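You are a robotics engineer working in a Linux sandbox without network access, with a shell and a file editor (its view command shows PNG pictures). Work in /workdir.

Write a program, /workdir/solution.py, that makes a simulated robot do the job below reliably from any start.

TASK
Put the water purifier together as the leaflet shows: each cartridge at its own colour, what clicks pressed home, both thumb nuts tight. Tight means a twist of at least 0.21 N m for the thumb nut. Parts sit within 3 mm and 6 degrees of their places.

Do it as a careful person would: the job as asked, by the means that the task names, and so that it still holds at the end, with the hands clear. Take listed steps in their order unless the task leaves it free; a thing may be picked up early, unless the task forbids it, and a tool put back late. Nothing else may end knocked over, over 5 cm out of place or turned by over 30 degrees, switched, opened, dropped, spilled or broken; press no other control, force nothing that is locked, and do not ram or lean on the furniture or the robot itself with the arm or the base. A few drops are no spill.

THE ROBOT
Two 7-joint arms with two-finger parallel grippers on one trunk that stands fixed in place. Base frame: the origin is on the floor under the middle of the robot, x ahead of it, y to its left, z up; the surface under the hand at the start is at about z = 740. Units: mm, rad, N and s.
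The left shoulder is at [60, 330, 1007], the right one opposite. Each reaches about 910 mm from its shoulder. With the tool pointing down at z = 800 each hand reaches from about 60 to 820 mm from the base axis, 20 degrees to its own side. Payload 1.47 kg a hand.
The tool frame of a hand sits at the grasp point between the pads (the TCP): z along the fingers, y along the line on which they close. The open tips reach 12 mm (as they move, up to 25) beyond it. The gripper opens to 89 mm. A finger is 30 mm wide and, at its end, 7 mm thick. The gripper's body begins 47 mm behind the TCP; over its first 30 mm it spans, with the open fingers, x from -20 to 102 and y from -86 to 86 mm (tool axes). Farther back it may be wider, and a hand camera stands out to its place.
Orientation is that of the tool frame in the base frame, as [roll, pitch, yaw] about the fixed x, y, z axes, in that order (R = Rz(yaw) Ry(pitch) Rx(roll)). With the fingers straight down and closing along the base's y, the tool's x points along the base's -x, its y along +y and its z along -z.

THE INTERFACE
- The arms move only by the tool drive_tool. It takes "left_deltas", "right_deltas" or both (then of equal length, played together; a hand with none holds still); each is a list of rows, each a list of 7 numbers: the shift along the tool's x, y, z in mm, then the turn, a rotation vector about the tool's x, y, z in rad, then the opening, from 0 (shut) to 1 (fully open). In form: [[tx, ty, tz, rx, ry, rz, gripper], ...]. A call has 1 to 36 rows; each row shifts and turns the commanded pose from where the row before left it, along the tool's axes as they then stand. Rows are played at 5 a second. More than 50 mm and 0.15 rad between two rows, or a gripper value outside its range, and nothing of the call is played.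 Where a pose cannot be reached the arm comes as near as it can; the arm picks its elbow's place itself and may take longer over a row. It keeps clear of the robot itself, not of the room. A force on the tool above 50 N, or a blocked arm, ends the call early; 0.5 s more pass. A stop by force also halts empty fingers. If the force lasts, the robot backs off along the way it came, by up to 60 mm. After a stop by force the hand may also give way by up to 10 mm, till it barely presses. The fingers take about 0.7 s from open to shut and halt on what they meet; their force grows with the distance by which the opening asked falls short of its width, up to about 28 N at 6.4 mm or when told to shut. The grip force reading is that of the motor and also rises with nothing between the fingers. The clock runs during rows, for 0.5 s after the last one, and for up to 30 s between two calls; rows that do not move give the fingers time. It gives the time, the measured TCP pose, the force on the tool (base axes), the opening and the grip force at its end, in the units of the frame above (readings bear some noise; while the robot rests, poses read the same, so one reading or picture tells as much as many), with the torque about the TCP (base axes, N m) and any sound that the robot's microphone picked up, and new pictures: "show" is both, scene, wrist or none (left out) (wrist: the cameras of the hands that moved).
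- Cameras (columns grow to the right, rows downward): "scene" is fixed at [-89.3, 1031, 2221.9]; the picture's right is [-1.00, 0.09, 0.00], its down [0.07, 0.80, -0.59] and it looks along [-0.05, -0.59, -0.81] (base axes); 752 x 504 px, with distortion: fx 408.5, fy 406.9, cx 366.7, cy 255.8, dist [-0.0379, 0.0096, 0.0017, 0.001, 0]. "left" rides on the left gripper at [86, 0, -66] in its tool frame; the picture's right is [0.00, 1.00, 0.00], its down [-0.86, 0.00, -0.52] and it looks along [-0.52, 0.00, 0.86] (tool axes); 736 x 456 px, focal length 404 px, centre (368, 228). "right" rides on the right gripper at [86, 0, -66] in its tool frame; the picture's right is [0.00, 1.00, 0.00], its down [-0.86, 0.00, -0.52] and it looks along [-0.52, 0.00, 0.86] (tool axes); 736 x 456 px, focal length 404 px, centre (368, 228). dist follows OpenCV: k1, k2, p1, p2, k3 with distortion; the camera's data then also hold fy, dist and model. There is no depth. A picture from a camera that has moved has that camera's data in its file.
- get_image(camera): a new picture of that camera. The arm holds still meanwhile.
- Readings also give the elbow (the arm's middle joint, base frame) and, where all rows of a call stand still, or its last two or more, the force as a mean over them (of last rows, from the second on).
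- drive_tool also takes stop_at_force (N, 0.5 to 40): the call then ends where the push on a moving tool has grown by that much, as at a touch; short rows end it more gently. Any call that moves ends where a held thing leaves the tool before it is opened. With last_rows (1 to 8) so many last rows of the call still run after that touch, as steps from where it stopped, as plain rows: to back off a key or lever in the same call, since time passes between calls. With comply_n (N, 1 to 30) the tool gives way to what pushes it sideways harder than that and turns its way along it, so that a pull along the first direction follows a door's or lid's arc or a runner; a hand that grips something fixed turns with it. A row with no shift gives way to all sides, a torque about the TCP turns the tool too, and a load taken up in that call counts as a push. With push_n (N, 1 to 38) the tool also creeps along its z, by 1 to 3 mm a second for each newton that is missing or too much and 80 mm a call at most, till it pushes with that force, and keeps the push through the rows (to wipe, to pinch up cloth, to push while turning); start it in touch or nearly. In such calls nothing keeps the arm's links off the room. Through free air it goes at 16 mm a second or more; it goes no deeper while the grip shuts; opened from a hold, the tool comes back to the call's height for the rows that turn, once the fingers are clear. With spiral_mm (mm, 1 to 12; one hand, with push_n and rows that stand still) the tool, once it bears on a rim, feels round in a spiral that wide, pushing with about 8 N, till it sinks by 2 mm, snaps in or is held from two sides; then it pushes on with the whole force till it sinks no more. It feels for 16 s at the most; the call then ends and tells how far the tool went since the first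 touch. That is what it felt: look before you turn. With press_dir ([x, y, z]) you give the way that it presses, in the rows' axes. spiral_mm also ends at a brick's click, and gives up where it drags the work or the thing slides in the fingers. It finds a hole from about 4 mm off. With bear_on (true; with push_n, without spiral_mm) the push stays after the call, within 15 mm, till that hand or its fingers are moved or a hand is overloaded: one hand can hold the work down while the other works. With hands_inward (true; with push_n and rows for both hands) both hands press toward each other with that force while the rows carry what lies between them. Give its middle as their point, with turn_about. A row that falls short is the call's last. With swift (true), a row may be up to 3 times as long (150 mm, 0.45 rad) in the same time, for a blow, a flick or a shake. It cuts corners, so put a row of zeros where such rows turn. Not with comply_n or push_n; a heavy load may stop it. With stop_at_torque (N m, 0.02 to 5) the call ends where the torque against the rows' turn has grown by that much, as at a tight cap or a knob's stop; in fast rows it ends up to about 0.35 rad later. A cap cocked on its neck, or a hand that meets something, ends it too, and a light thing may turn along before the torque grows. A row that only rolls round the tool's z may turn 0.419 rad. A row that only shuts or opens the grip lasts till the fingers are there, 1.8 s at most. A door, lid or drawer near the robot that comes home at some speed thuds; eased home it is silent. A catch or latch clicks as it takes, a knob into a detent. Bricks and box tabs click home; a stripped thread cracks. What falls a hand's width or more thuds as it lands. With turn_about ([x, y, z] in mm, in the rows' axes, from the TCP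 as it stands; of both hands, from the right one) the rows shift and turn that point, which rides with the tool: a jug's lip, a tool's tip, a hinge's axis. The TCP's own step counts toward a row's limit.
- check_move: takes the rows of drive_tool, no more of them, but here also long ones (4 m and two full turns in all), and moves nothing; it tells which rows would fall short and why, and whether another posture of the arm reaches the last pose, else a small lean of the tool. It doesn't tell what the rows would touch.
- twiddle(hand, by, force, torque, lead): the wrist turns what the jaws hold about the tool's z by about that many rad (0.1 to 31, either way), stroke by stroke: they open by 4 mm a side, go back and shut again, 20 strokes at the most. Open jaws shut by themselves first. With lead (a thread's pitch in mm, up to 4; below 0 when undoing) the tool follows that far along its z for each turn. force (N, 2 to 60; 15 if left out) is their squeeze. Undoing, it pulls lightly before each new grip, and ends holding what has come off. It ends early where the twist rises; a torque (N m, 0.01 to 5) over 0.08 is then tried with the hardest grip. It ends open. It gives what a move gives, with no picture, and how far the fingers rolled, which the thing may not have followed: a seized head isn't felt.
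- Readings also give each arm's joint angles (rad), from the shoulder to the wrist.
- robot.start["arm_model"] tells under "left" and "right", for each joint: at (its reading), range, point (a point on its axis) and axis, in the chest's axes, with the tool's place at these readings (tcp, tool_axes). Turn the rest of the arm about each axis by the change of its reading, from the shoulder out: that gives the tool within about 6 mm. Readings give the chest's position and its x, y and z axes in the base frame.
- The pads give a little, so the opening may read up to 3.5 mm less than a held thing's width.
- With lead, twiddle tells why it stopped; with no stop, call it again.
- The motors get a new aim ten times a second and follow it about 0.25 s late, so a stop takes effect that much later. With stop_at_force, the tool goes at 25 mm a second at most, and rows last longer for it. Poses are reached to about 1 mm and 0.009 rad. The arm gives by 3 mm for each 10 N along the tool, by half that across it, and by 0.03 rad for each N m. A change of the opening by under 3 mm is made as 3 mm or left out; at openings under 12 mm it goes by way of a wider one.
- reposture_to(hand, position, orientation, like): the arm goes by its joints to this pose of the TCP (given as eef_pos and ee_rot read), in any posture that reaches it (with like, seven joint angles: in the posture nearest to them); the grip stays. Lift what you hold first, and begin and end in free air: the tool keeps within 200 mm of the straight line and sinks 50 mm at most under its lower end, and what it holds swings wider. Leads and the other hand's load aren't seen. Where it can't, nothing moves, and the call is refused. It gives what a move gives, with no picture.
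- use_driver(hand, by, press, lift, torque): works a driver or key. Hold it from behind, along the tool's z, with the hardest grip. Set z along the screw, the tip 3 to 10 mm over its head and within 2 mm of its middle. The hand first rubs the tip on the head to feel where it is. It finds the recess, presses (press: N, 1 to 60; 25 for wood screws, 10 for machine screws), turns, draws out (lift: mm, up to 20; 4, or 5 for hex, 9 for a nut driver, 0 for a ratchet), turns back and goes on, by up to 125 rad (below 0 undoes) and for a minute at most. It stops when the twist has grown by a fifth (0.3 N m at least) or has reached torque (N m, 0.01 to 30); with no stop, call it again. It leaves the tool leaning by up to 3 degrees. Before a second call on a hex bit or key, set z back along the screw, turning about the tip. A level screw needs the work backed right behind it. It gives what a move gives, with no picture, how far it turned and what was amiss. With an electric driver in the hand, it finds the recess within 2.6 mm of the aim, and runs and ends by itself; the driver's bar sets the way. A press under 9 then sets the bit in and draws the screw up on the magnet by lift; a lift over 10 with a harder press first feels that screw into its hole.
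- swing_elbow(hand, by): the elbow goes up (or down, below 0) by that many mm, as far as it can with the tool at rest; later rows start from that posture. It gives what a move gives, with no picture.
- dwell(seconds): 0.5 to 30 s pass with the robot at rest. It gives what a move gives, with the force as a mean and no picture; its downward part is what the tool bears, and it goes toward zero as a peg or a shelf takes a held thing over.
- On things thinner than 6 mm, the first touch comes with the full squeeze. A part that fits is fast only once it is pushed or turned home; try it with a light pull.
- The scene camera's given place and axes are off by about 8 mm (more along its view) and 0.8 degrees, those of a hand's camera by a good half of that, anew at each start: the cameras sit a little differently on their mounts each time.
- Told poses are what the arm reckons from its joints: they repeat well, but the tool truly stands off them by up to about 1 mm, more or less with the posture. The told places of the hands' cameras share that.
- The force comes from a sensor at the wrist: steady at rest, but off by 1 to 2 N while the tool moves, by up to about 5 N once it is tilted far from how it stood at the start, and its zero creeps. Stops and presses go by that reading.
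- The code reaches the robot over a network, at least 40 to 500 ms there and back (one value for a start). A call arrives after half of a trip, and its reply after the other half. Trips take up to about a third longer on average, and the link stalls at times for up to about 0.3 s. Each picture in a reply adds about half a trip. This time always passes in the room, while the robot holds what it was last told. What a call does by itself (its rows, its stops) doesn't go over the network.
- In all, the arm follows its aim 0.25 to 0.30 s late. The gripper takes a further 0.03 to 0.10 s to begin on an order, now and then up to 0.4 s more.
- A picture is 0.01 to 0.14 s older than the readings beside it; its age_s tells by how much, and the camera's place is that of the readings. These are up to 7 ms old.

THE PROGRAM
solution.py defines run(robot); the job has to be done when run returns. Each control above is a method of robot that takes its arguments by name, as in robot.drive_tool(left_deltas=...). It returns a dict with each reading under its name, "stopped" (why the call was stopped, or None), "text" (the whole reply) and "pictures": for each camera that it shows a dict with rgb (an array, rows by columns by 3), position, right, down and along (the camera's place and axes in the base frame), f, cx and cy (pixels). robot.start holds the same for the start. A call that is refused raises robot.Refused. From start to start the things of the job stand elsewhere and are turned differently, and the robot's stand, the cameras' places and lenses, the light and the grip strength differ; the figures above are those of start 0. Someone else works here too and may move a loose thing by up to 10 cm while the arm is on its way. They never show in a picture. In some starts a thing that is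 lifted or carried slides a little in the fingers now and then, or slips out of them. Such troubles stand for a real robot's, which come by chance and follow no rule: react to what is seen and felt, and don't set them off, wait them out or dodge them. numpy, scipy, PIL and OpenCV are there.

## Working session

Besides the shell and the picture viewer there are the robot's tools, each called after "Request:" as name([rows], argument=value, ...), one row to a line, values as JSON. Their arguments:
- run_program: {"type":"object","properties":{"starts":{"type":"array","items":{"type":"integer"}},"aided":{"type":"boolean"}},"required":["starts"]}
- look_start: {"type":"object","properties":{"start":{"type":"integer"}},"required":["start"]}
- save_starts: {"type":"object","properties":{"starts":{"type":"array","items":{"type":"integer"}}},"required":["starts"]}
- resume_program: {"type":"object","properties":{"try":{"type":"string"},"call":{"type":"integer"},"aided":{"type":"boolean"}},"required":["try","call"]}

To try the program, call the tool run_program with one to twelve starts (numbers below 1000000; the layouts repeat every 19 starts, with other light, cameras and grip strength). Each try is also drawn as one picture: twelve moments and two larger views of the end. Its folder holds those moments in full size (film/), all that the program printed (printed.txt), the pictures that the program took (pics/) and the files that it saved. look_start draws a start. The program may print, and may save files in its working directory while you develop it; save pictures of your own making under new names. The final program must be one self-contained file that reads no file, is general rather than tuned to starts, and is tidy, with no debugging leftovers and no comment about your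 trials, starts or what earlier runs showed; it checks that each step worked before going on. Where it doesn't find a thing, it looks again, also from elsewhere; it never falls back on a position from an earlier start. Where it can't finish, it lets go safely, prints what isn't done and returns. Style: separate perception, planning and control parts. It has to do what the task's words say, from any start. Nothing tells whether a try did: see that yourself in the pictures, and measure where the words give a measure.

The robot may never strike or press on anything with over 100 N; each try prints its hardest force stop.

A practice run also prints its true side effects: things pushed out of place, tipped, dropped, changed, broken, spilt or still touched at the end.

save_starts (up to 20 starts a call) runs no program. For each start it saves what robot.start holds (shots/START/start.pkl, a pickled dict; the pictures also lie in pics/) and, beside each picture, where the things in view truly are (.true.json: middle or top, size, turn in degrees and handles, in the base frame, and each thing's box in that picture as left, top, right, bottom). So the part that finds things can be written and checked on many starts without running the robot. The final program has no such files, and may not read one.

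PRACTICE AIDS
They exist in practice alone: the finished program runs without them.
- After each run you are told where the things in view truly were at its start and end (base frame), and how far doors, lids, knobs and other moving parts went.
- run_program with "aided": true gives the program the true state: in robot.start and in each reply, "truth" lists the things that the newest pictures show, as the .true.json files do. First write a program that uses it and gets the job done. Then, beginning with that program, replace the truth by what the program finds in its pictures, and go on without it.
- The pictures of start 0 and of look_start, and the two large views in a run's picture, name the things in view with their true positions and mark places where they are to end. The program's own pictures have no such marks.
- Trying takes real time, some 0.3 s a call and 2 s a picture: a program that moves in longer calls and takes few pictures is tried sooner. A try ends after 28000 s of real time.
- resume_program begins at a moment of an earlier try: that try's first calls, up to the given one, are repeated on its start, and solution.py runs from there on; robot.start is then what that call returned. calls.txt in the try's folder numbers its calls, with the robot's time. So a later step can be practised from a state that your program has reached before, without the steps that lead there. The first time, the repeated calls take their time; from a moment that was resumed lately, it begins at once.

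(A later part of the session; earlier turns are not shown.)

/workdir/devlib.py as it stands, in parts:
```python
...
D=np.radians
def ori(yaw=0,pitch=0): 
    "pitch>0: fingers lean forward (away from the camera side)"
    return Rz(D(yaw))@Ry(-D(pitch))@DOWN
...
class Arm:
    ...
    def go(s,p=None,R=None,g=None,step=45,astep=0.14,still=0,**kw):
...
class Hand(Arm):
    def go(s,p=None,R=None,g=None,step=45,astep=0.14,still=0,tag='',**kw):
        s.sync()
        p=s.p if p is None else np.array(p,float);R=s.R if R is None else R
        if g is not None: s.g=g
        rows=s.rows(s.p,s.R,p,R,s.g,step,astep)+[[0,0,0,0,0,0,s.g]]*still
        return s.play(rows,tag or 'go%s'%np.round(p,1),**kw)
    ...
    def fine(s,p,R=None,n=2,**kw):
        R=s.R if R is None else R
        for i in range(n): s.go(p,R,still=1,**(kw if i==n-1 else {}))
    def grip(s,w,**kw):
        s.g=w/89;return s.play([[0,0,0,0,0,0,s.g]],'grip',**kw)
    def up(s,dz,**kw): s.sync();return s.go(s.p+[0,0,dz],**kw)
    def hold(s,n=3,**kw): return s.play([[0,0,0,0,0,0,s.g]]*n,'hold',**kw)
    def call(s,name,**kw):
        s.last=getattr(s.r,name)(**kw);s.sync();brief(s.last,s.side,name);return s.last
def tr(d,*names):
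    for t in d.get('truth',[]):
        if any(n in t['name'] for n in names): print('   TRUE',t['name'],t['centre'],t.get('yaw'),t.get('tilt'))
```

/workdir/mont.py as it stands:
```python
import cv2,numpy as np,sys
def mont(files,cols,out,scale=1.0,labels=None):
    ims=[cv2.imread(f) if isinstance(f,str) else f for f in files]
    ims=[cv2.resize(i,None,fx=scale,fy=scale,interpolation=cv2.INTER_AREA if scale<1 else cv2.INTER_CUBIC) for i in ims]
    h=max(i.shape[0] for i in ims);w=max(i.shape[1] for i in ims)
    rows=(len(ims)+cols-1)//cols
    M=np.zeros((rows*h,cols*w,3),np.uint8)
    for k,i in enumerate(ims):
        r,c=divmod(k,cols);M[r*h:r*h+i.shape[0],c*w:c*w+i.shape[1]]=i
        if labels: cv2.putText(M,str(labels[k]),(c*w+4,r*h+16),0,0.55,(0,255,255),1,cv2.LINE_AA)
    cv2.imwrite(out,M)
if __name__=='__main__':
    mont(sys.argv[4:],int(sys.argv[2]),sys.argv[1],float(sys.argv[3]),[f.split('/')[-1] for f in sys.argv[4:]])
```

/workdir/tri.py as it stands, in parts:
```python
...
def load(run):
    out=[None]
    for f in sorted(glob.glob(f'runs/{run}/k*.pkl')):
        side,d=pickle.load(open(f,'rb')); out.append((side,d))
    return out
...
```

Request:
run_program(starts=[6], aided=true)

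```text
start 6: the program ran to its end; ended at 90 s after 46 calls; force stops 0; side effects: none; picture: runs/009_start6/film.png
truly, at the start (base frame, mm): clamp bar middle [755.0, 65.0, 764.0], turned -90.0 degrees; drip grid middle [524.0, -266.0, 759.0], turned 117.0 degrees; sediment cartridge middle [695.0, 385.0, 799.0], turned -90.0 degrees; carbon cartridge middle [605.0, 300.0, 799.0], turned -90.0 degrees; membrane cartridge middle [605.0, 385.0, 799.0], turned -90.0 degrees; mineral cartridge middle [694.0, 273.0, 772.0], turned -27.0 degrees; link piece middle [772.0, -308.0, 759.0], turned 146.0 degrees; link piece middle [712.0, -210.0, 759.0], turned -12.0 degrees; thumb nut middle [434.0, 231.0, 747.0], turned -161.0 degrees; thumb nut middle [539.0, 335.0, 756.0], turned 46.0 degrees; spout middle [605.0, -250.0, 800.0], turned -90.0 degrees; flow knob middle [666.0, -316.0, 760.0], turned -95.0 degrees; purifier base middle [609.0, 65.0, 823.0], turned -90.0 degrees; brown purifier board middle [655.0, 65.0, 751.0], turned -90.0 degrees
truly, at the end (base frame, mm): clamp bar middle [755.0, 65.0, 764.0], turned -90.0 degrees; drip grid middle [524.0, -266.0, 759.0], turned 117.0 degrees; sediment cartridge middle [645.0, 155.0, 816.0], turned -90.0 degrees; carbon cartridge middle [645.0, 94.0, 812.0], turned -90.0 degrees; membrane cartridge middle [646.0, 34.0, 812.0], turned -89.0 degrees; mineral cartridge middle [694.0, 273.0, 772.0], turned -27.0 degrees; link piece middle [772.0, -308.0, 759.0], turned 146.0 degrees; link piece middle [712.0, -210.0, 759.0], turned -12.0 degrees; thumb nut middle [434.0, 231.0, 747.0], turned -161.0 degrees; thumb nut middle [539.0, 335.0, 756.0], turned 46.0 degrees; spout middle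 [605.0, -249.0, 800.0], turned -90.0 degrees; flow knob middle [666.0, -316.0, 760.0], turned -95.0 degrees; purifier base middle [609.0, 65.0, 823.0], turned -90.0 degrees; brown purifier board middle [655.0, 65.0, 751.0], turned -90.0 degrees; purifier leaflet middle [928.0, 65.0, 873.0], turned -90.0 degrees
 []
grip t 70.5 p [604.4, 385.1, 828.2] [3.141, -0.002, -1.574] F [0.0, -0.3, 0.0] T [0.03, 0.02, 0.0] w 46.0 28.0 []
go[604.4 385.1 998.2] t 71.9 p [604.9, 384.9, 997.7] [3.14, -0.004, -1.574] F [0.1, 0.0, -1.7] T [-0.01, 0.02, 0.0] w 46.0 28.0 []
go[ 645.   35. 1000.] t 74.5 p [643.8, 42.8, 998.2] [-3.138, 0.007, -1.574] F [-0.3, -0.1, -1.8] T [-0.02, -0.04, 0.0] w 46.0 27.8 ['left hand out of reach, approached as far as the arm can: row 8 (row 8: joint 1 at its end (1 is at the shoulder); short by 9.0 mm and 0.0 rad)']
go[644.  35. 866.] t 75.8 p [643.7, 35.0, 866.4] [3.14, -0.005, -1.571] F [0.1, -0.4, -1.7] T [0.06, 0.02, -0.01] w 46.0 27.8 []
go[644.  35. 866.] t 76.8 p [644.5, 35.5, 866.1] [3.14, 0.004, -1.571] F [-0.1, -0.1, -1.7] T [0.01, -0.01, 0.01] w 46.0 28.1 []
go[644.  35. 836.] t 79.1 p [644.9, 34.4, 851.9] [-3.141, 0.004, -1.571] F [1.0, -0.2, -0.3] T [-0.01, -0.02, 0.0] w 46.0 27.5 ["stopped in row 8 (left hand): the force on the tool changed by as much as was asked; the commanded pose now lies on the row's line, as far along as the tool got"]
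hold t 81.1 p [644.6, 34.4, 852.2] [-3.138, 0.001, -1.569] F [2.2, -0.2, 1.7] T [0.02, -0.12, 0.0] w 46.0 28.3 []
   TRUE membrane cartridge [645.0, 34.0, 823.0] -90.0 0
   TRUE purifier base [609.0, 65.0, 823.0] -90.0 0
hold t 84.5 p [645.5, 34.0, 840.2] [3.131, 0.016, -1.564] F [-0.4, 0.6, 2.2] T [-0.02, -0.1, 0.01] w 46.0 28.0 ['the left tool went since the first touch: [1.0, -0.3, -11.7]', 'heard: snap', 'stopped in row 5 (left hand): it sank and bears again, or is held from two sides; the commanded pose is now the measured one']
hold t 85.7 p [645.5, 34.0, 840.3] [3.131, 0.017, -1.564] F [-1.0, 0.3, 0.3] T [0.04, -0.09, -0.02] w 46.0 28.5 []
   TRUE membrane cartridge [645.0, 34.0, 812.0] -89.0 0
   TRUE purifier base [609.0, 65.0, 823.0] -90.0 0
go[645.5  34.  845.3] t 87.4 p [645.8, 34.0, 840.4] [3.126, 0.017, -1.564] F [0.1, -0.5, -3.7] T [0.0, 0.04, -0.03] w 46.0 27.5 ["stopped in row 5 (left hand): the force on the tool changed by as much as was asked; the commanded pose now lies on the row's line, as far along as the tool got"]
grip t 88.3 p [645.9, 34.0, 840.6] [3.128, 0.016, -1.564] F [0.0, -0.3, -0.5] T [0.03, 0.01, 0.0] w 60.0 0.1 []
go[645.9  34.  930.6] t 89.5 p [645.8, 34.0, 930.9] [3.128, 0.016, -1.564] F [0.3, -0.5, -0.3] T [0.08, 0.04, 0.0] w 60.0 0.0 []
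   TRUE membrane cartridge [646.0, 34.0, 812.0] -89.0 1
   TRUE purifier base [609.0, 65.0, 823.0] -90.0 0
166.03652429580688
```

```bash
cd /workdir; grep -v '^go\[\(.*\) 9[08]0' runs/009*/printed.txt | cut -c1-330 | head -42
```

```text
go[ 400. -400. 1050.] t 2.0 p [399.7, -399.8, 1049.4] [3.138, 0.0, 3.142] F [-0.5, 0.2, -0.1] T [-0.03, -0.09, 0.01] w 88.8 0.1 []
go[695. 385. 828.] t 7.3 p [695.7, 385.3, 828.3] [3.142, 0.0, -1.571] F [0.1, -0.3, 0.0] T [0.02, 0.01, 0.01] w 66.8 0.1 []
grip t 9.0 p [695.4, 385.1, 828.8] [3.142, 0.0, -1.571] F [-0.2, -0.2, -0.1] T [0.0, -0.01, 0.0] w 46.0 27.8 []
go[695.4 385.1 998.8] t 10.6 p [694.3, 384.5, 998.8] [3.142, 0.0, -1.571] F [-0.1, 0.0, -1.5] T [0.0, -0.02, 0.01] w 46.0 27.6 []
go[ 645.  155. 1000.] t 12.4 p [646.6, 155.7, 999.4] [-3.14, 0.005, -1.567] F [-0.3, 0.3, -1.3] T [-0.02, -0.05, 0.0] w 46.0 28.4 []
go[645. 155. 866.] t 13.7 p [644.4, 153.7, 865.2] [-3.138, -0.003, -1.569] F [-0.2, -0.3, -1.4] T [0.02, -0.03, 0.0] w 46.0 28.1 []
go[645. 155. 866.] t 14.7 p [645.4, 154.7, 866.4] [3.136, -0.004, -1.578] F [0.0, -0.5, -1.6] T [0.06, -0.01, 0.0] w 46.0 27.6 []
go[645. 155. 836.] t 16.9 p [644.8, 155.4, 850.8] [-3.138, -0.004, -1.569] F [0.1, -0.6, -4.7] T [-0.01, -0.12, 0.0] w 46.0 27.4 ["stopped in row 8 (left hand): the force on the tool changed by as much as was asked; the commanded pose now lies on the row's line, as far along as the tool got"]
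hold t 18.1 p [644.9, 155.4, 851.2] [-3.14, -0.002, -1.571] F [-0.6, -0.1, -4.9] T [0.02, -0.04, 0.0] w 46.0 28.2 []
   TRUE sediment cartridge [645.0, 155.0, 822.0] -90.0 0
   TRUE purifier base [609.0, 65.0, 823.0] -90.0 0
hold t 35.5 p [644.4, 155.9, 845.1] [-3.133, 0.004, -1.553] F [-3.0, 3.5, 7.6] T [0.1, 0.04, -0.15] w 46.0 28.0 ['the left tool went since the first touch: [-0.6, 0.7, -2.1]']
hold t 36.7 p [644.4, 155.8, 845.1] [-3.133, 0.004, -1.553] F [-2.6, 3.5, 7.8] T [0.11, 0.12, -0.17] w 46.0 27.9 []
   TRUE sediment cartridge [645.0, 155.0, 816.0] -89.0 1
   TRUE purifier base [609.0, 65.0, 823.0] -90.0 0
go[644.4 155.8 850.1] t 37.8 p [644.3, 155.7, 845.4] [-3.133, 0.005, -1.562] F [1.2, 0.2, -0.9] T [-0.05, -0.16, 0.1] w 46.0 27.4 ["stopped in row 2 (left hand): the force on the tool changed by as much as was asked; the commanded pose now lies on the row's line, as far along as the tool got"]
grip t 38.8 p [642.2, 154.8, 845.5] [-3.14, 0.005, -1.562] F [-0.3, -0.1, -0.3] T [0.0, -0.04, 0.0] w 60.0 0.0 []
go[642.2 154.8 935.5] t 39.8 p [641.3, 155.1, 935.0] [3.14, 0.005, -1.565] F [-0.1, 0.4, -0.9] T [-0.04, 0.0, 0.0] w 60.0 0.1 []
   TRUE sediment cartridge [645.0, 155.0, 816.0] -90.0 1
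   TRUE purifier base [609.0, 65.0, 823.0] -90.0 0
75.63115692138672
go[605. 300. 828.] t 44.1 p [605.7, 300.4, 828.4] [3.14, -0.002, -1.57] F [-0.4, 0.2, -0.4] T [-0.04, -0.06, 0.0] w 67.2 0.1 []
grip t 45.8 p [605.5, 300.3, 828.6] [3.141, -0.002, -1.572] F [-0.3, -0.3, -0.3] T [0.03, -0.04, 0.0] w 46.0 27.7 []
go[605.5 300.3 998.6] t 47.2 p [604.6, 299.5, 998.2] [3.14, -0.002, -1.57] F [0.3, 0.1, -1.9] T [-0.04, 0.05, 0.0] w 46.0 27.5 []
go[ 645.   95. 1000.] t 48.9 p [645.2, 94.8, 999.0] [3.14, 0.003, -1.572] F [-0.5, -0.2, -1.7] T [0.0, -0.05, 0.0] w 46.0 28.0 []
go[647.  95. 866.] t 50.3 p [647.1, 95.8, 866.7] [3.142, 0.0, -1.572] F [-0.1, 0.0, -1.4] T [0.01, 0.0, 0.0] w 46.0 27.6 []
go[647.  95. 866.] t 51.3 p [648.0, 94.5, 866.3] [3.142, 0.0, -1.572] F [-0.1, -0.2, -1.2] T [0.02, -0.01, 0.0] w 46.0 27.1 []
go[647.  95. 836.] t 53.2 p [646.4, 93.9, 855.3] [3.136, 0.0, -1.572] F [-2.3, 0.5, 1.0] T [0.01, 0.15, 0.01] w 46.0 28.0 ["stopped in row 7 (left hand): the force on the tool changed by as much as was asked; the commanded pose now lies on the row's line, as far along as the tool got"]
hold t 54.4 p [646.5, 94.2, 855.3] [3.137, -0.001, -1.574] F [-2.2, -0.8, 0.7] T [0.03, 0.2, -0.01] w 46.0 27.8 []
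   TRUE carbon cartridge [647.0, 94.0, 826.0] -90.0 0
   TRUE purifier base [609.0, 65.0, 823.0] -90.0 0
hold t 57.7 p [644.8, 94.4, 840.5] [-3.138, 0.019, -1.563] F [-1.3, 0.7, 1.3] T [-0.1, 0.05, 0.02] w 46.0 27.6 ['the left tool went since the first touch: [-1.6, 0.4, -14.9]', 'heard: snap', 'stopped in row 5 (left hand): it sank and bears again, or is held from two sides; the commanded pose is now the measured one']
hold t 58.9 p [644.8, 94.4, 840.5] [-3.138, 0.019, -1.563] F [-0.1, 0.5, 0.2] T [-0.08, 0.05, 0.04] w 46.0 27.9 []
   TRUE carbon cartridge [645.0, 94.0, 812.0] -90.0 0
   TRUE purifier base [609.0, 65.0, 823.0] -90.0 0
go[644.8  94.4 845.5] t 60.5 p [644.7, 94.4, 840.5] [-3.136, 0.019, -1.563] F [-0.9, 0.3, -3.1] T [-0.01, -0.05, -0.07] w 46.0 28.1 ["stopped in row 5 (left hand): the force on the tool changed by as much as was asked; the commanded pose now lies on the row's line, as far along as the tool got"]
grip t 62.2 p [645.2, 94.2, 840.5] [-3.136, 0.019, -1.563] F [-0.1, -0.1, -0.1] T [0.01, 0.0, 0.01] w 60.0 0.0 []
go[645.2  94.2 930.5] t 63.2 p [644.6, 94.9, 930.1] [-3.137, 0.019, -1.566] F [0.2, -0.2, -0.8] T [0.03, 0.04, 0.0] w 60.0 0.0 []
   TRUE carbon cartridge [645.0, 94.0, 812.0] -90.0 0
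   TRUE purifier base [609.0, 65.0, 823.0] -90.0 0
119.5809977054596
go[605. 385. 828.] t 68.8 p [604.6, 384.1, 828.3] [3.142, -0.003, -1.571] F [0.1, -0.8, 0.1] T [0.08, 0.02, 0.0] w 67.2 0.1 []
```

```bash
cd /workdir; python3 - <<'E'
import pickle,json,cv2,numpy as np
from mont import mont
ims=[]
for s in range(19):
    d=pickle.load(open(f'shots/{s}/start.pkl','rb'));P=d['pictures']['left']
    T={t['name']:t for c in('left','right','scene') for t in json.load(open(f'shots/{s}/pics/000_{c}.true.json'))['things']}
    b=T['purifier base']['centre']
    y,x=np.meshgrid(np.arange(b[1]+480,b[1]+100,-1.),np.arange(b[0]+230,b[0]-150,-1.))
    q=(np.stack([x,y,0*x+772],-1)-P['position'])@np.stack([P['right'],P['down'],P['along']],1)
    uv=(np.array([368,228])+P['f']*q[...,:2]/q[...,2:]).astype(np.float32)
    ims.append(cv2.remap(P['rgb'][...,::-1].copy(),uv[...,0],uv[...,1],cv2.INTER_CUBIC))
mont(ims,5,'v/a.png',1,range(19))
E
```

```text
(no output)
```

View /workdir/v/a.png

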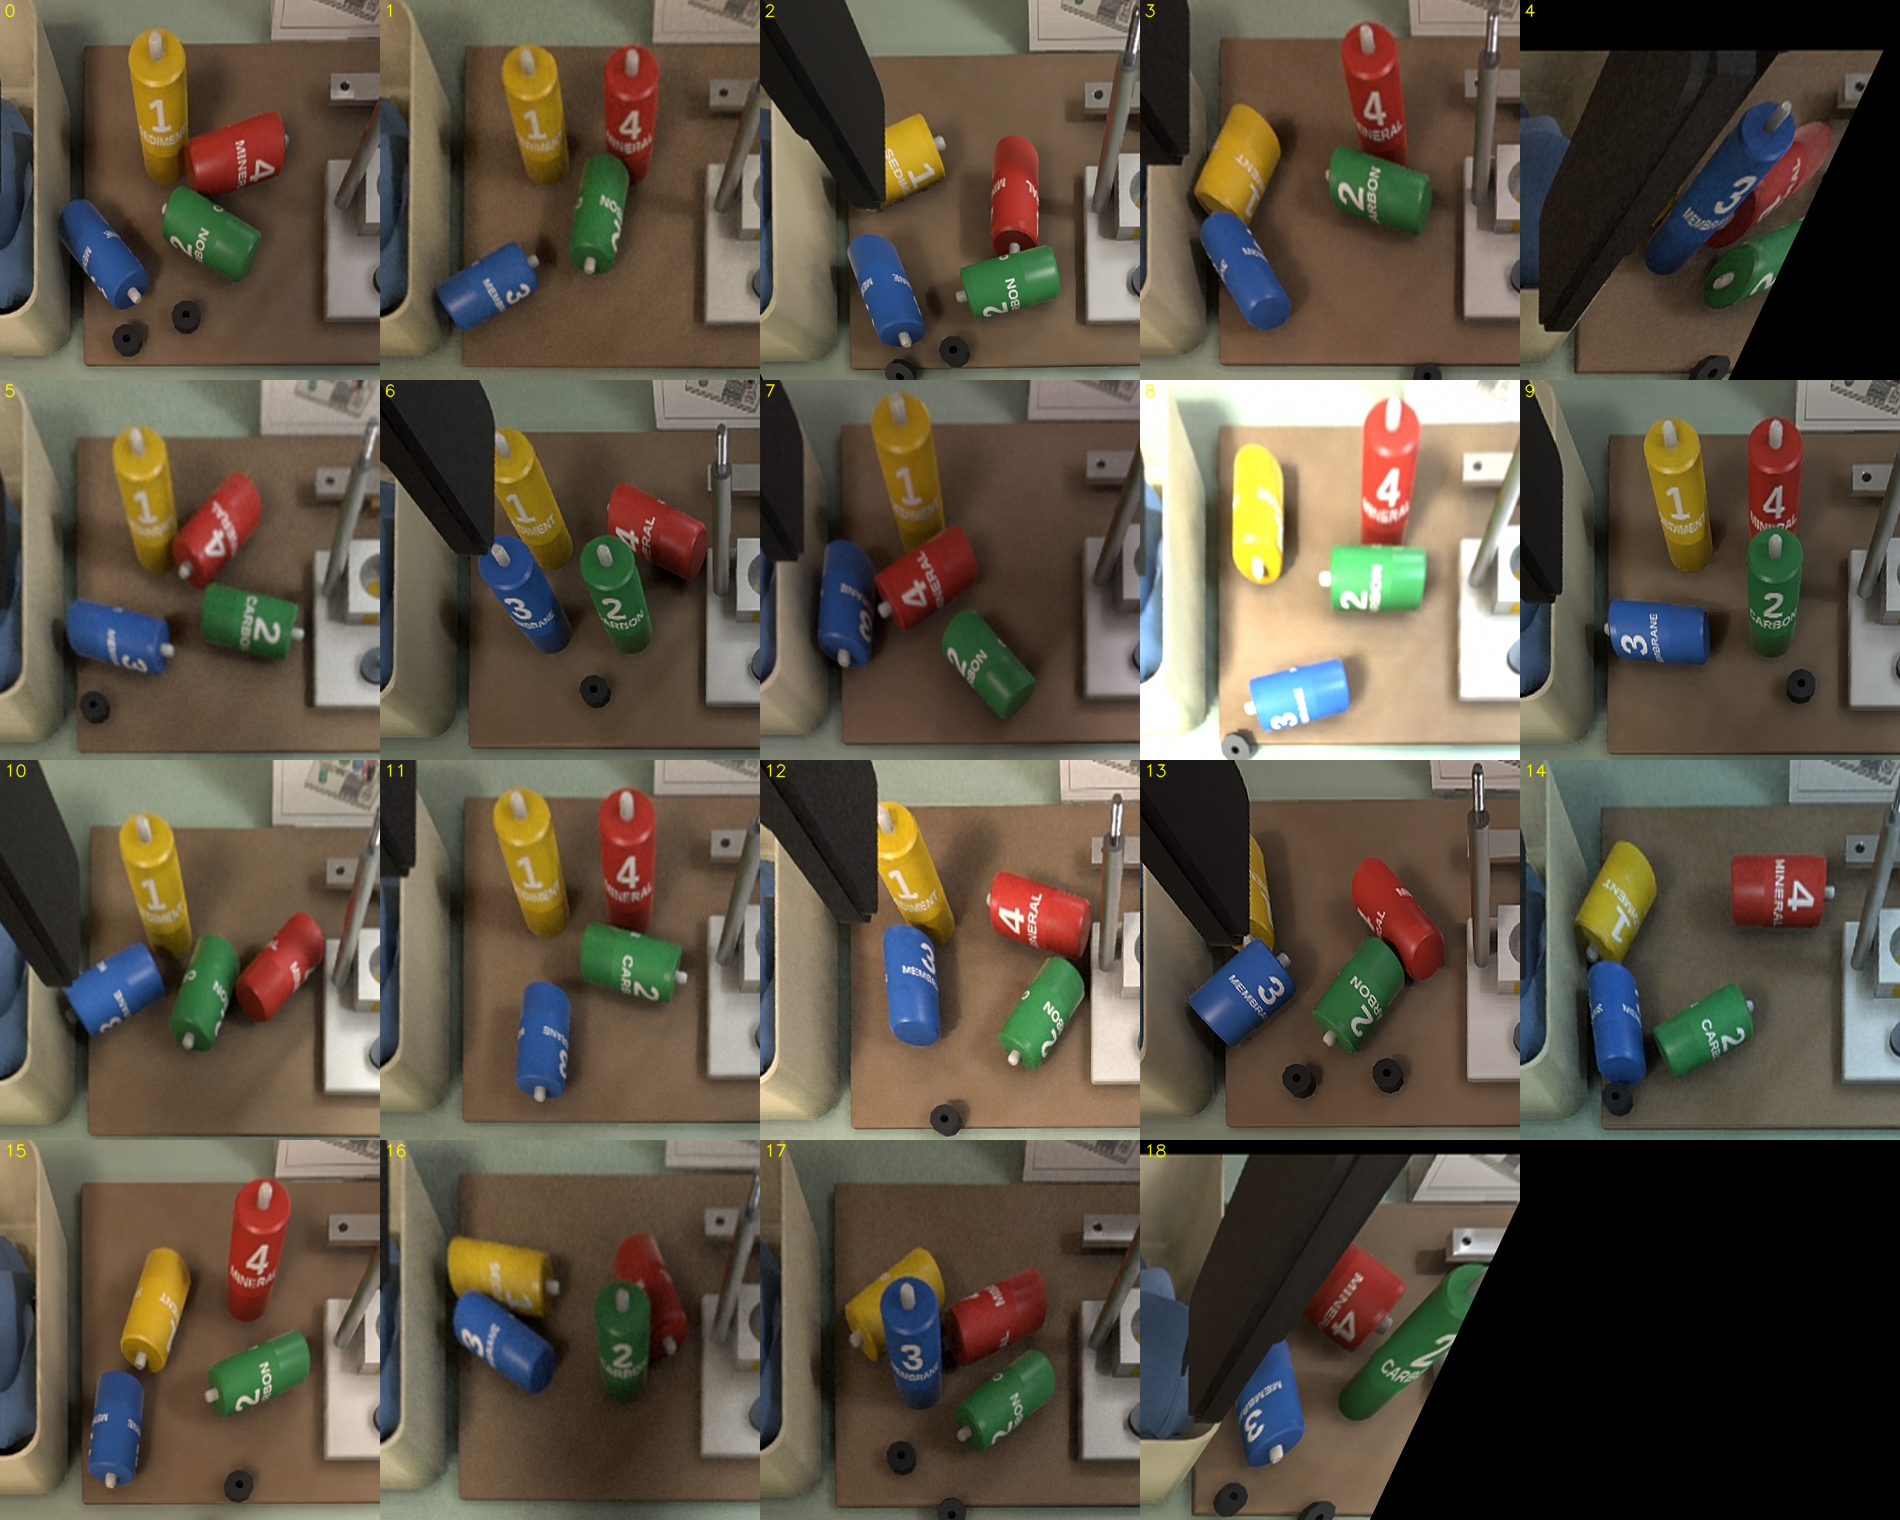

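Request:
save_starts(starts=[19,20,21,22,23,24,25,26,27,28,29,30,31,32,33,34,35,36,37,38])

```text
shots/19: start.pkl, pics/000_scene.true.json, pics/000_right.true.json, pics/000_left.true.json
shots/20: start.pkl, pics/000_scene.true.json, pics/000_right.true.json, pics/000_left.true.json
shots/21: start.pkl, pics/000_scene.true.json, pics/000_right.true.json, pics/000_left.true.json
shots/22: start.pkl, pics/000_scene.true.json, pics/000_right.true.json, pics/000_left.true.json
shots/23: start.pkl, pics/000_scene.true.json, pics/000_right.true.json, pics/000_left.true.json
shots/24: start.pkl, pics/000_scene.true.json, pics/000_right.true.json, pics/000_left.true.json
shots/25: start.pkl, pics/000_scene.true.json, pics/000_right.true.json, pics/000_left.true.json
shots/26: start.pkl, pics/000_scene.true.json, pics/000_right.true.json, pics/000_left.true.json
shots/27: start.pkl, pics/000_scene.true.json, pics/000_right.true.json, pics/000_left.true.json
shots/28: start.pkl, pics/000_scene.true.json, pics/000_right.true.json, pics/000_left.true.json
shots/29: start.pkl, pics/000_scene.true.json, pics/000_right.true.json, pics/000_left.true.json
shots/30: start.pkl, pics/000_scene.true.json, pics/000_right.true.json, pics/000_left.true.json
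shots/31: start.pkl, pics/000_scene.true.json, pics/000_right.true.json, pics/000_left.true.json
shots/32: start.pkl, pics/000_scene.true.json, pics/000_right.true.json, pics/000_left.true.json
shots/33: start.pkl, pics/000_scene.true.json, pics/000_right.true.json, pics/000_left.true.json
shots/34: start.pkl, pics/000_scene.true.json, pics/000_right.true.json, pics/000_left.true.json
shots/35: start.pkl, pics/000_scene.true.json, pics/000_right.true.json, pics/000_left.true.json
shots/36: start.pkl, pics/000_scene.true.json, pics/000_right.true.json, pics/000_left.true.json
shots/37: start.pkl, pics/000_scene.true.json, pics/000_right.true.json, pics/000_left.true.json
shots/38: start.pkl, pics/000_scene.true.json, pics/000_right.true.json, pics/000_left.true.json
```

```bash
cd /workdir; python3 - <<'E'
import pickle,json,cv2,numpy as np
from mont import mont
r=[]
for s in range(39):
    d=pickle.load(open(f'shots/{s}/start.pkl','rb'))
    for c in('left','right'):
        im=d['pictures'][c]['rgb'];g=im.astype(float).mean(2)
        r.append((g.mean().round(),(im.min(2)>250).mean().round(2),s,c,np.median(abs(g-cv2.blur(g,(3,3)))).round(2),d['pictures'][c]['f']))
r.sort();print([(int(a),float(b),s,c[0],float(n)) for a,b,s,c,n,f in r]);print({x[-1] for x in r})
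sel=r[:2]+r[-4:]
mont([f'shots/{s}/pics/000_{c}.png' for _,_,s,c,_,_ in sel],3,'v/a.png',.9,[x[2] for x in sel])
for s in (19,20,27):
    print([(t['name'],t['centre']) for t in json.load(open(f'shots/{s}/pics/000_left.true.json'))['things'] if 'cart' in t['name']])
E
```

```text
[(89, 0.0, 25, 'l', 0.44), (90, 0.0, 17, 'l', 1.3), (91, 0.0, 21, 'l', 0.52), (92, 0.0, 4, 'l', 1.26), (96, 0.0, 1, 'l', 1.33), (99, 0.0, 7, 'l', 0.78), (100, 0.0, 16, 'r', 1.15), (101, 0.0, 0, 'l', 0.81), (101, 0.0, 0, 'r', 0.48), (101, 0.0, 13, 'l', 0.52), (101, 0.0, 36, 'l', 0.93), (102, 0.0, 31, 'l', 1.07), (102, 0.0, 32, 'l', 0.56), (103, 0.0, 1, 'r', 1.07), (103, 0.0, 34, 'l', 0.56), (104, 0.0, 38, 'l', 1.22), (105, 0.0, 6, 'l', 0.85), (105, 0.0, 9, 'l', 0.56), (106, 0.0, 26, 'l', 0.52), (106, 0.0, 30, 'l', 0.52), (106, 0.0, 35, 'l', 0.52), (107, 0.0, 28, 'l', 0.41), (108, 0.0, 24, 'l', 0.48), (109, 0.0, 18, 'l', 0.59), (109, 0.0, 20, 'l', 0.67), (111, 0.0, 9, 'r', 0.59), (111, 0.0, 36, 'r', 0.74), (112, 0.0, 3, 'l', 0.89), (112, 0.0, 16, 'l', 1.33), (113, 0.0, 27, 'l', 0.41), (113, 0.0, 38, 'r', 0.7), (114, 0.0, 2, 'l', 0.52), (114, 0.0, 19, 'l', 1.41), (114, 0.0, 23, 'l', 0.67), (114, 0.0, 37, 'l', 0.56), (116, 0.0, 23, 'r', 1.19), (116, 0.0, 37, 'r', 0.56), (117, 0.0, 2, 'r', 0.52), (117, 0.0, 11, 'l', 1.11), (117, 0.0, 14, 'l', 1.19), (117, 0.0, 26, 'r', 0.89), (118, 0.0, 17, 'r', 0.81), (118, 0.0, 21, 'r', 0.7), (119, 0.0, 25, 'r', 1.22), (119, 0.0, 31, 'r', 0.44), (120, 0.0, 5, 'l', 1.19), (120, 0.0, 20, 'r', 0.67), (121, 0.0, 7, 'r', 0.56), (121, 0.0, 15, 'l', 0.59), (122, 0.0, 3, 'r', 1.19), (122, 0.0, 12, 'r', 0.67), (123, 0.0, 18, 'r', 0.56), (123, 0.0, 29, 'l', 0.56), (124, 0.0, 32, 'r', 1.11), (124, 0.0, 34, 'r', 1.3), (125, 0.0, 4, 'r', 0.96), (126, 0.0, 35, 'r', 0.7), (129,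 0.0, 28, 'r', 0.59), (130, 0.0, 19, 'r', 0.44), (132, 0.0, 8, 'r', 0.41), (133, 0.0, 14, 'r', 1.15), (134, 0.04, 10, 'l', 0.93), (135, 0.0, 12, 'l', 1.37), (135, 0.0, 13, 'r', 0.59), (136, 0.0, 11, 'r', 0.7), (139, 0.0, 5, 'r', 0.81), (140, 0.0, 24, 'r', 0.81), (141, 0.0, 27, 'r', 0.81), (141, 0.0, 29, 'r', 1.48), (142, 0.0, 6, 'r', 0.67), (142, 0.0, 33, 'r', 1.07), (145, 0.0, 22, 'l', 0.59), (145, 0.0, 33, 'l', 0.74), (148, 0.0, 10, 'r', 0.81), (148, 0.0, 15, 'r', 1.48), (148, 0.0, 22, 'r', 1.0), (158, 0.0, 30, 'r', 0.7), (213, 0.51, 8, 'l', 0.48)]
{403.6}
[('sediment cartridge', [695.0, 235.0, 799.0]), ('carbon cartridge', [604.0, 193.0, 772.0]), ('membrane cartridge', [579.0, 293.0, 772.0]), ('mineral cartridge', [681.0, 161.0, 772.0])]
[('sediment cartridge', [695.0, 285.0, 799.0]), ('carbon cartridge', [620.0, 230.0, 772.0]), ('membrane cartridge', [556.0, 334.0, 772.0]), ('mineral cartridge', [695.0, 200.0, 799.0])]
[('sediment cartridge', [742.0, 375.0, 772.0]), ('carbon cartridge', [685.0, 263.0, 772.0]), ('membrane cartridge', [569.0, 339.0, 772.0]), ('mineral cartridge', [745.0, 250.0, 799.0])]
```

View /workdir/v/a.png

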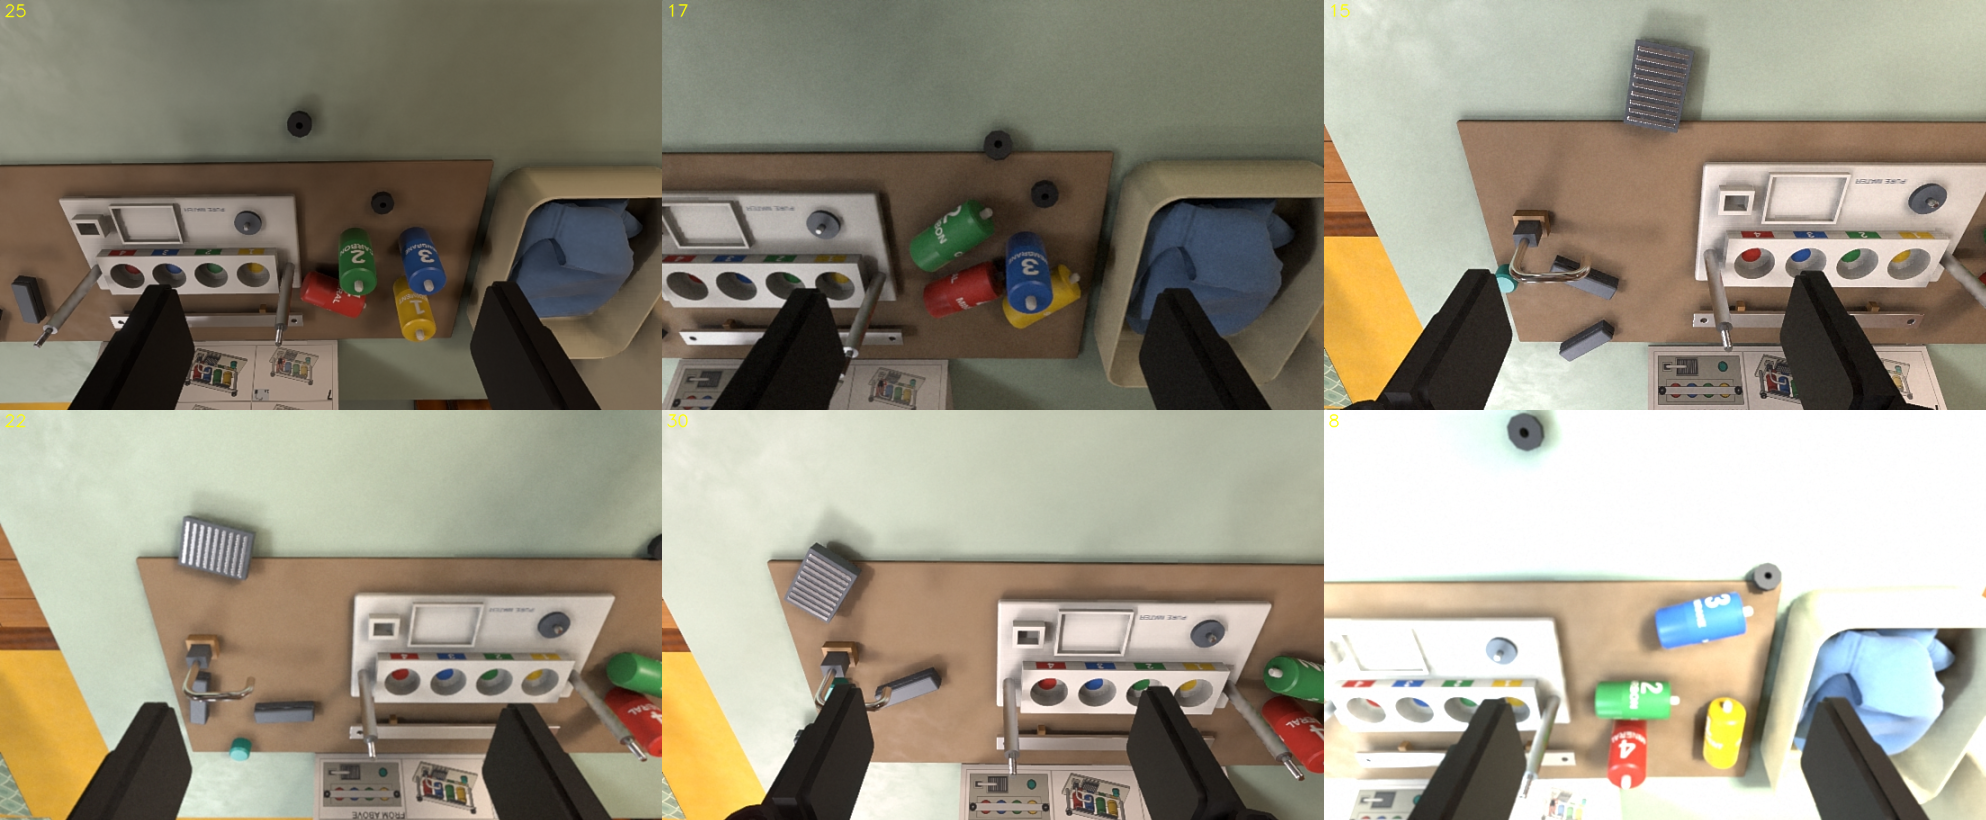

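```bash
cd /workdir; cat >> devlib.py <<'E'
def find(d,name,near=None):
    T=[t for t in d['truth'] if name in t['name']]
    if near is not None: T.sort(key=lambda t:np.linalg.norm(np.array(t['centre'][:2])-near[:2]))
    return np.array(T[0]['centre']),T[0]['yaw']
def repo(H,p,R,like=None):
    kw={} if like is None else dict(like=like)
    H.call('reposture_to',hand=H.side,position=[float(v) for v in p],orientation=[float(v) for v in Rot.from_matrix(R).as_euler('xyz')],**kw);print('   q',H.last[H.side+'_joint angles'])
E
cat > solution.py <<'E'
import sys; sys.path.insert(0,'/workdir')
from devlib import *
def run(robot):
    L=Hand(robot,'left');R=Hand(robot,'right')
    o=ori(90,0)
    L.go([645,155,930],o,g=0)
    L.go([645,155,895],o)
    L.go([645,155,880],o,step=3,stop_at_force=25);L.hold(2)
    L.up(60,show='wrist');tr(L.last,'sedi')
    L.go([600,250,980],o,g=.75)
    a=D(63);ax=np.array([np.cos(a),np.sin(a),0])
    o=ori(63,0);c=np.array([694,273,775.])
    L.go(c+[0,0,150],o)
    L.go(c,o,step=20,stop_at_force=10)
    L.grip(0,show='wrist');L.up(100)
    L.go([560,260,900],ori(120,0))
    L.go([420,130,900],ori(180,0))
    L.go([420,130,780],ori(180,0));L.go([420,130,755],step=4,stop_at_force=4)
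    L.grip(66);L.up(100,show='wrist');tr(L.last,'mineral')
    L.hold(8,show='wrist');tr(L.last,'mineral')
    c,_=find(L.last,'mineral');o=ori(180,-45);c=c+[-10,0,8]
    L.go(c-80*o[:,2],o);L.go(c,o,step=20,stop_at_force=10)
    L.grip(0,show='wrist');L.up(100)
    L.go([450,0,850],ori(180,45),show='wrist');tr(L.last,'mineral')
    L.go([450,0,790],step=4,stop_at_force=4);L.grip(66)
    L.go(L.p-80*L.R[:,2],show='wrist');tr(L.last,'mineral')
    c,_=find(L.last,'mineral')
    L.go([400,400,1050],ori(180,0))
    o=ori(-90,0)
    R.go([400,-200,1000],o,g=.75)
    R.go([c[0],c[1],900],o);R.go([c[0],c[1],819],o);R.grip(0);R.up(120)
    R.go([645,-10,940],o) if 0 else None
    R.go([560,-15,930],o);R.go([645,-25,900],o);R.fine([645,-25,866],o)
    R.go([645,-25,836],o,step=3,stop_at_force=6)
    R.hold(6,push_n=25);R.hold(2,show='wrist');tr(R.last,'mineral')
    R.grip(60);R.up(120,show='wrist');tr(R.last,'mineral')
E

```

```text
(no output)
```

Request:
resume_program(try="runs/009_start6", call=46, aided=true)

```text
start 6: the program ran to its end; ended at 166 s after 40 calls; force stops 0; side effects: none; picture: runs/011_start6/film.png
truly, at the start (base frame, mm): clamp bar middle [755.0, 65.0, 764.0], turned -90.0 degrees; drip grid middle [524.0, -266.0, 759.0], turned 117.0 degrees; sediment cartridge middle [695.0, 385.0, 799.0], turned -90.0 degrees; carbon cartridge middle [605.0, 300.0, 799.0], turned -90.0 degrees; membrane cartridge middle [605.0, 385.0, 799.0], turned -90.0 degrees; mineral cartridge middle [694.0, 273.0, 772.0], turned -27.0 degrees; link piece middle [772.0, -308.0, 759.0], turned 146.0 degrees; link piece middle [712.0, -210.0, 759.0], turned -12.0 degrees; thumb nut middle [434.0, 231.0, 747.0], turned -161.0 degrees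; thumb nut middle [539.0, 335.0, 756.0], turned 46.0 degrees; spout middle [605.0, -250.0, 800.0], turned -90.0 degrees; flow knob middle [666.0, -316.0, 760.0], turned -95.0 degrees; purifier base middle [609.0, 65.0, 823.0], turned -90.0 degrees; brown purifier board middle [655.0, 65.0, 751.0], turned -90.0 degrees
truly, at the end (base frame, mm): clamp bar middle [755.0, 65.0, 764.0], turned -90.0 degrees; drip grid middle [524.0, -266.0, 759.0], turned 117.0 degrees; membrane cartridge middle [646.0, 35.0, 812.0], turned -89.0 degrees; mineral cartridge middle [704.0, 275.0, 772.0], turned -19.0 degrees; link piece middle [772.0, -308.0, 759.0], turned 146.0 degrees; link piece middle [712.0, -210.0, 759.0], turned -12.0 degrees; thumb nut middle [434.0, 231.0, 747.0], turned -161.0 degrees; spout middle [605.0, -249.0, 800.0], turned -90.0 degrees; flow knob middle [666.0, -316.0, 760.0], turned -95.0 degrees; purifier base middle [609.0, 65.0, 823.0], turned -90.0 degrees; brown purifier board middle [655.0, 65.0, 751.0], turned -90.0 degrees; purifier leaflet middle [928.0, 65.0, 873.0], turned -90.0 degrees; blue shorts middle [620.0, 591.0, 777.0], its own corners (two of the hem, then the upper outer ends) [[609.0, 546.0, 745.0], [739.0, 555.0, 745.0], [738.0, 659.0, 750.0], [590.0, 685.0, 746.0]], the middle of its top edge [695.0, 612.0, 745.0], 18% lying open; washing basket middle [640.0, 598.0, 780.0], turned 0.0 degrees
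 is at the shoulder); short by 11.0 mm and 0.0 rad)']
   TRUE mineral cartridge [704.0, 275.0, 772.0] -19.0 90
go[ 400.  400. 1050.] t 140.1 p [397.9, 400.0, 1051.4] [3.138, -0.002, 0.005] F [0.4, -0.5, -0.3] T [0.06, 0.07, 0.0] w 66.0 0.1 []
go[ 400. -200. 1000.] t 143.1 p [400.1, -199.7, 1000.4] [3.138, -0.002, 1.566] F [-0.3, 0.2, -0.9] T [-0.02, -0.07, 0.0] w 66.8 0.0 []
go[704. 275. 900.] t 146.4 p [600.7, 115.6, 931.9] [-3.138, 0.0, 1.567] F [-0.5, 0.4, -0.7] T [-0.06, -0.08, 0.0] w 66.8 0.1 ['right hand out of reach, approached as far as the arm can: row 9 (row 9: the arm is stretched; short by 16.0 mm and 0.0 rad)']
go[704. 275. 819.] t 147.9 p [600.5, 118.0, 929.5] [-3.139, 0.0, 1.576] F [-0.4, 0.3, -0.2] T [-0.03, -0.07, 0.0] w 66.8 0.0 ['right hand out of reach, approached as far as the arm can: row 1 (row 1: the arm is stretched; short by 42.0 mm and 0.0 rad)']
grip t 149.3 p [600.5, 118.0, 929.8] [-3.139, -0.002, 1.576] F [-0.4, 0.4, -0.2] T [-0.04, -0.08, 0.0] w 0.0 22.3 []
go[ 600.5  118.  1049.8] t 150.1 p [599.0, 116.5, 938.8] [-3.141, -0.002, 1.576] F [-0.4, 0.8, -0.3] T [-0.11, -0.07, 0.01] w 0.0 23.0 ['right hand out of reach, approached as far as the arm can: row 1 (row 1: the arm is stretched; short by 31.0 mm and 0.0 rad)']
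go[560. -15. 930.] t 152.5 p [560.1, -14.3, 930.4] [-3.14, 0.002, 1.571] F [-0.1, 0.5, -0.6] T [-0.07, -0.02, 0.01] w 0.0 22.6 []
go[645. -25. 900.] t 154.5 p [644.5, -25.7, 901.1] [-3.14, 0.002, 1.571] F [-0.2, 0.4, -0.2] T [-0.05, -0.05, 0.01] w 0.0 22.9 []
go[645. -25. 866.] t 156.3 p [645.3, -25.0, 864.7] [3.14, 0.0, 1.571] F [-0.6, 0.1, -0.3] T [-0.01, -0.11, 0.0] w 0.0 23.1 []
go[645. -25. 866.] t 157.2 p [645.2, -25.1, 866.8] [3.14, 0.0, 1.571] F [-0.4, 0.5, -0.4] T [-0.07, -0.07, 0.0] w 0.0 23.1 []
go[645. -25. 836.] t 160.0 p [645.0, -25.0, 835.0] [-3.142, 0.0, 1.571] F [-0.3, 0.5, -0.3] T [-0.07, -0.05, 0.0] w 0.0 22.6 []
hold t 161.8 p [648.3, -25.4, 814.4] [3.11, 0.009, 1.56] F [-7.3, -4.3, 18.7] T [-0.63, -0.54, -0.26] w 0.0 22.2 []
hold t 162.8 p [648.4, -25.5, 814.4] [3.11, 0.01, 1.56] F [-7.3, -4.2, 19.0] T [-0.63, -0.54, -0.27] w 0.0 22.6 []
   TRUE mineral cartridge [704.0, 275.0, 772.0] -19.0 90
grip t 164.9 p [648.6, -25.6, 814.3] [3.109, 0.014, 1.558] F [-0.4, 0.6, -0.1] T [-0.1, -0.06, 0.0] w 60.0 0.0 []
go[648.6 -25.6 934.3] t 166.0 p [648.3, -27.8, 919.8] [-3.14, -0.005, 1.567] F [-0.5, -0.2, -1.2] T [0.03, -0.08, 0.01] w 60.0 0.1 []
   TRUE mineral cartridge [704.0, 275.0, 772.0] -19.0 90
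```

```bash
cd /workdir; cut -c1-250 runs/010*/printed.txt | head -36
```

```text
cut: 'runs/010*/printed.txt': No such file or directory
```

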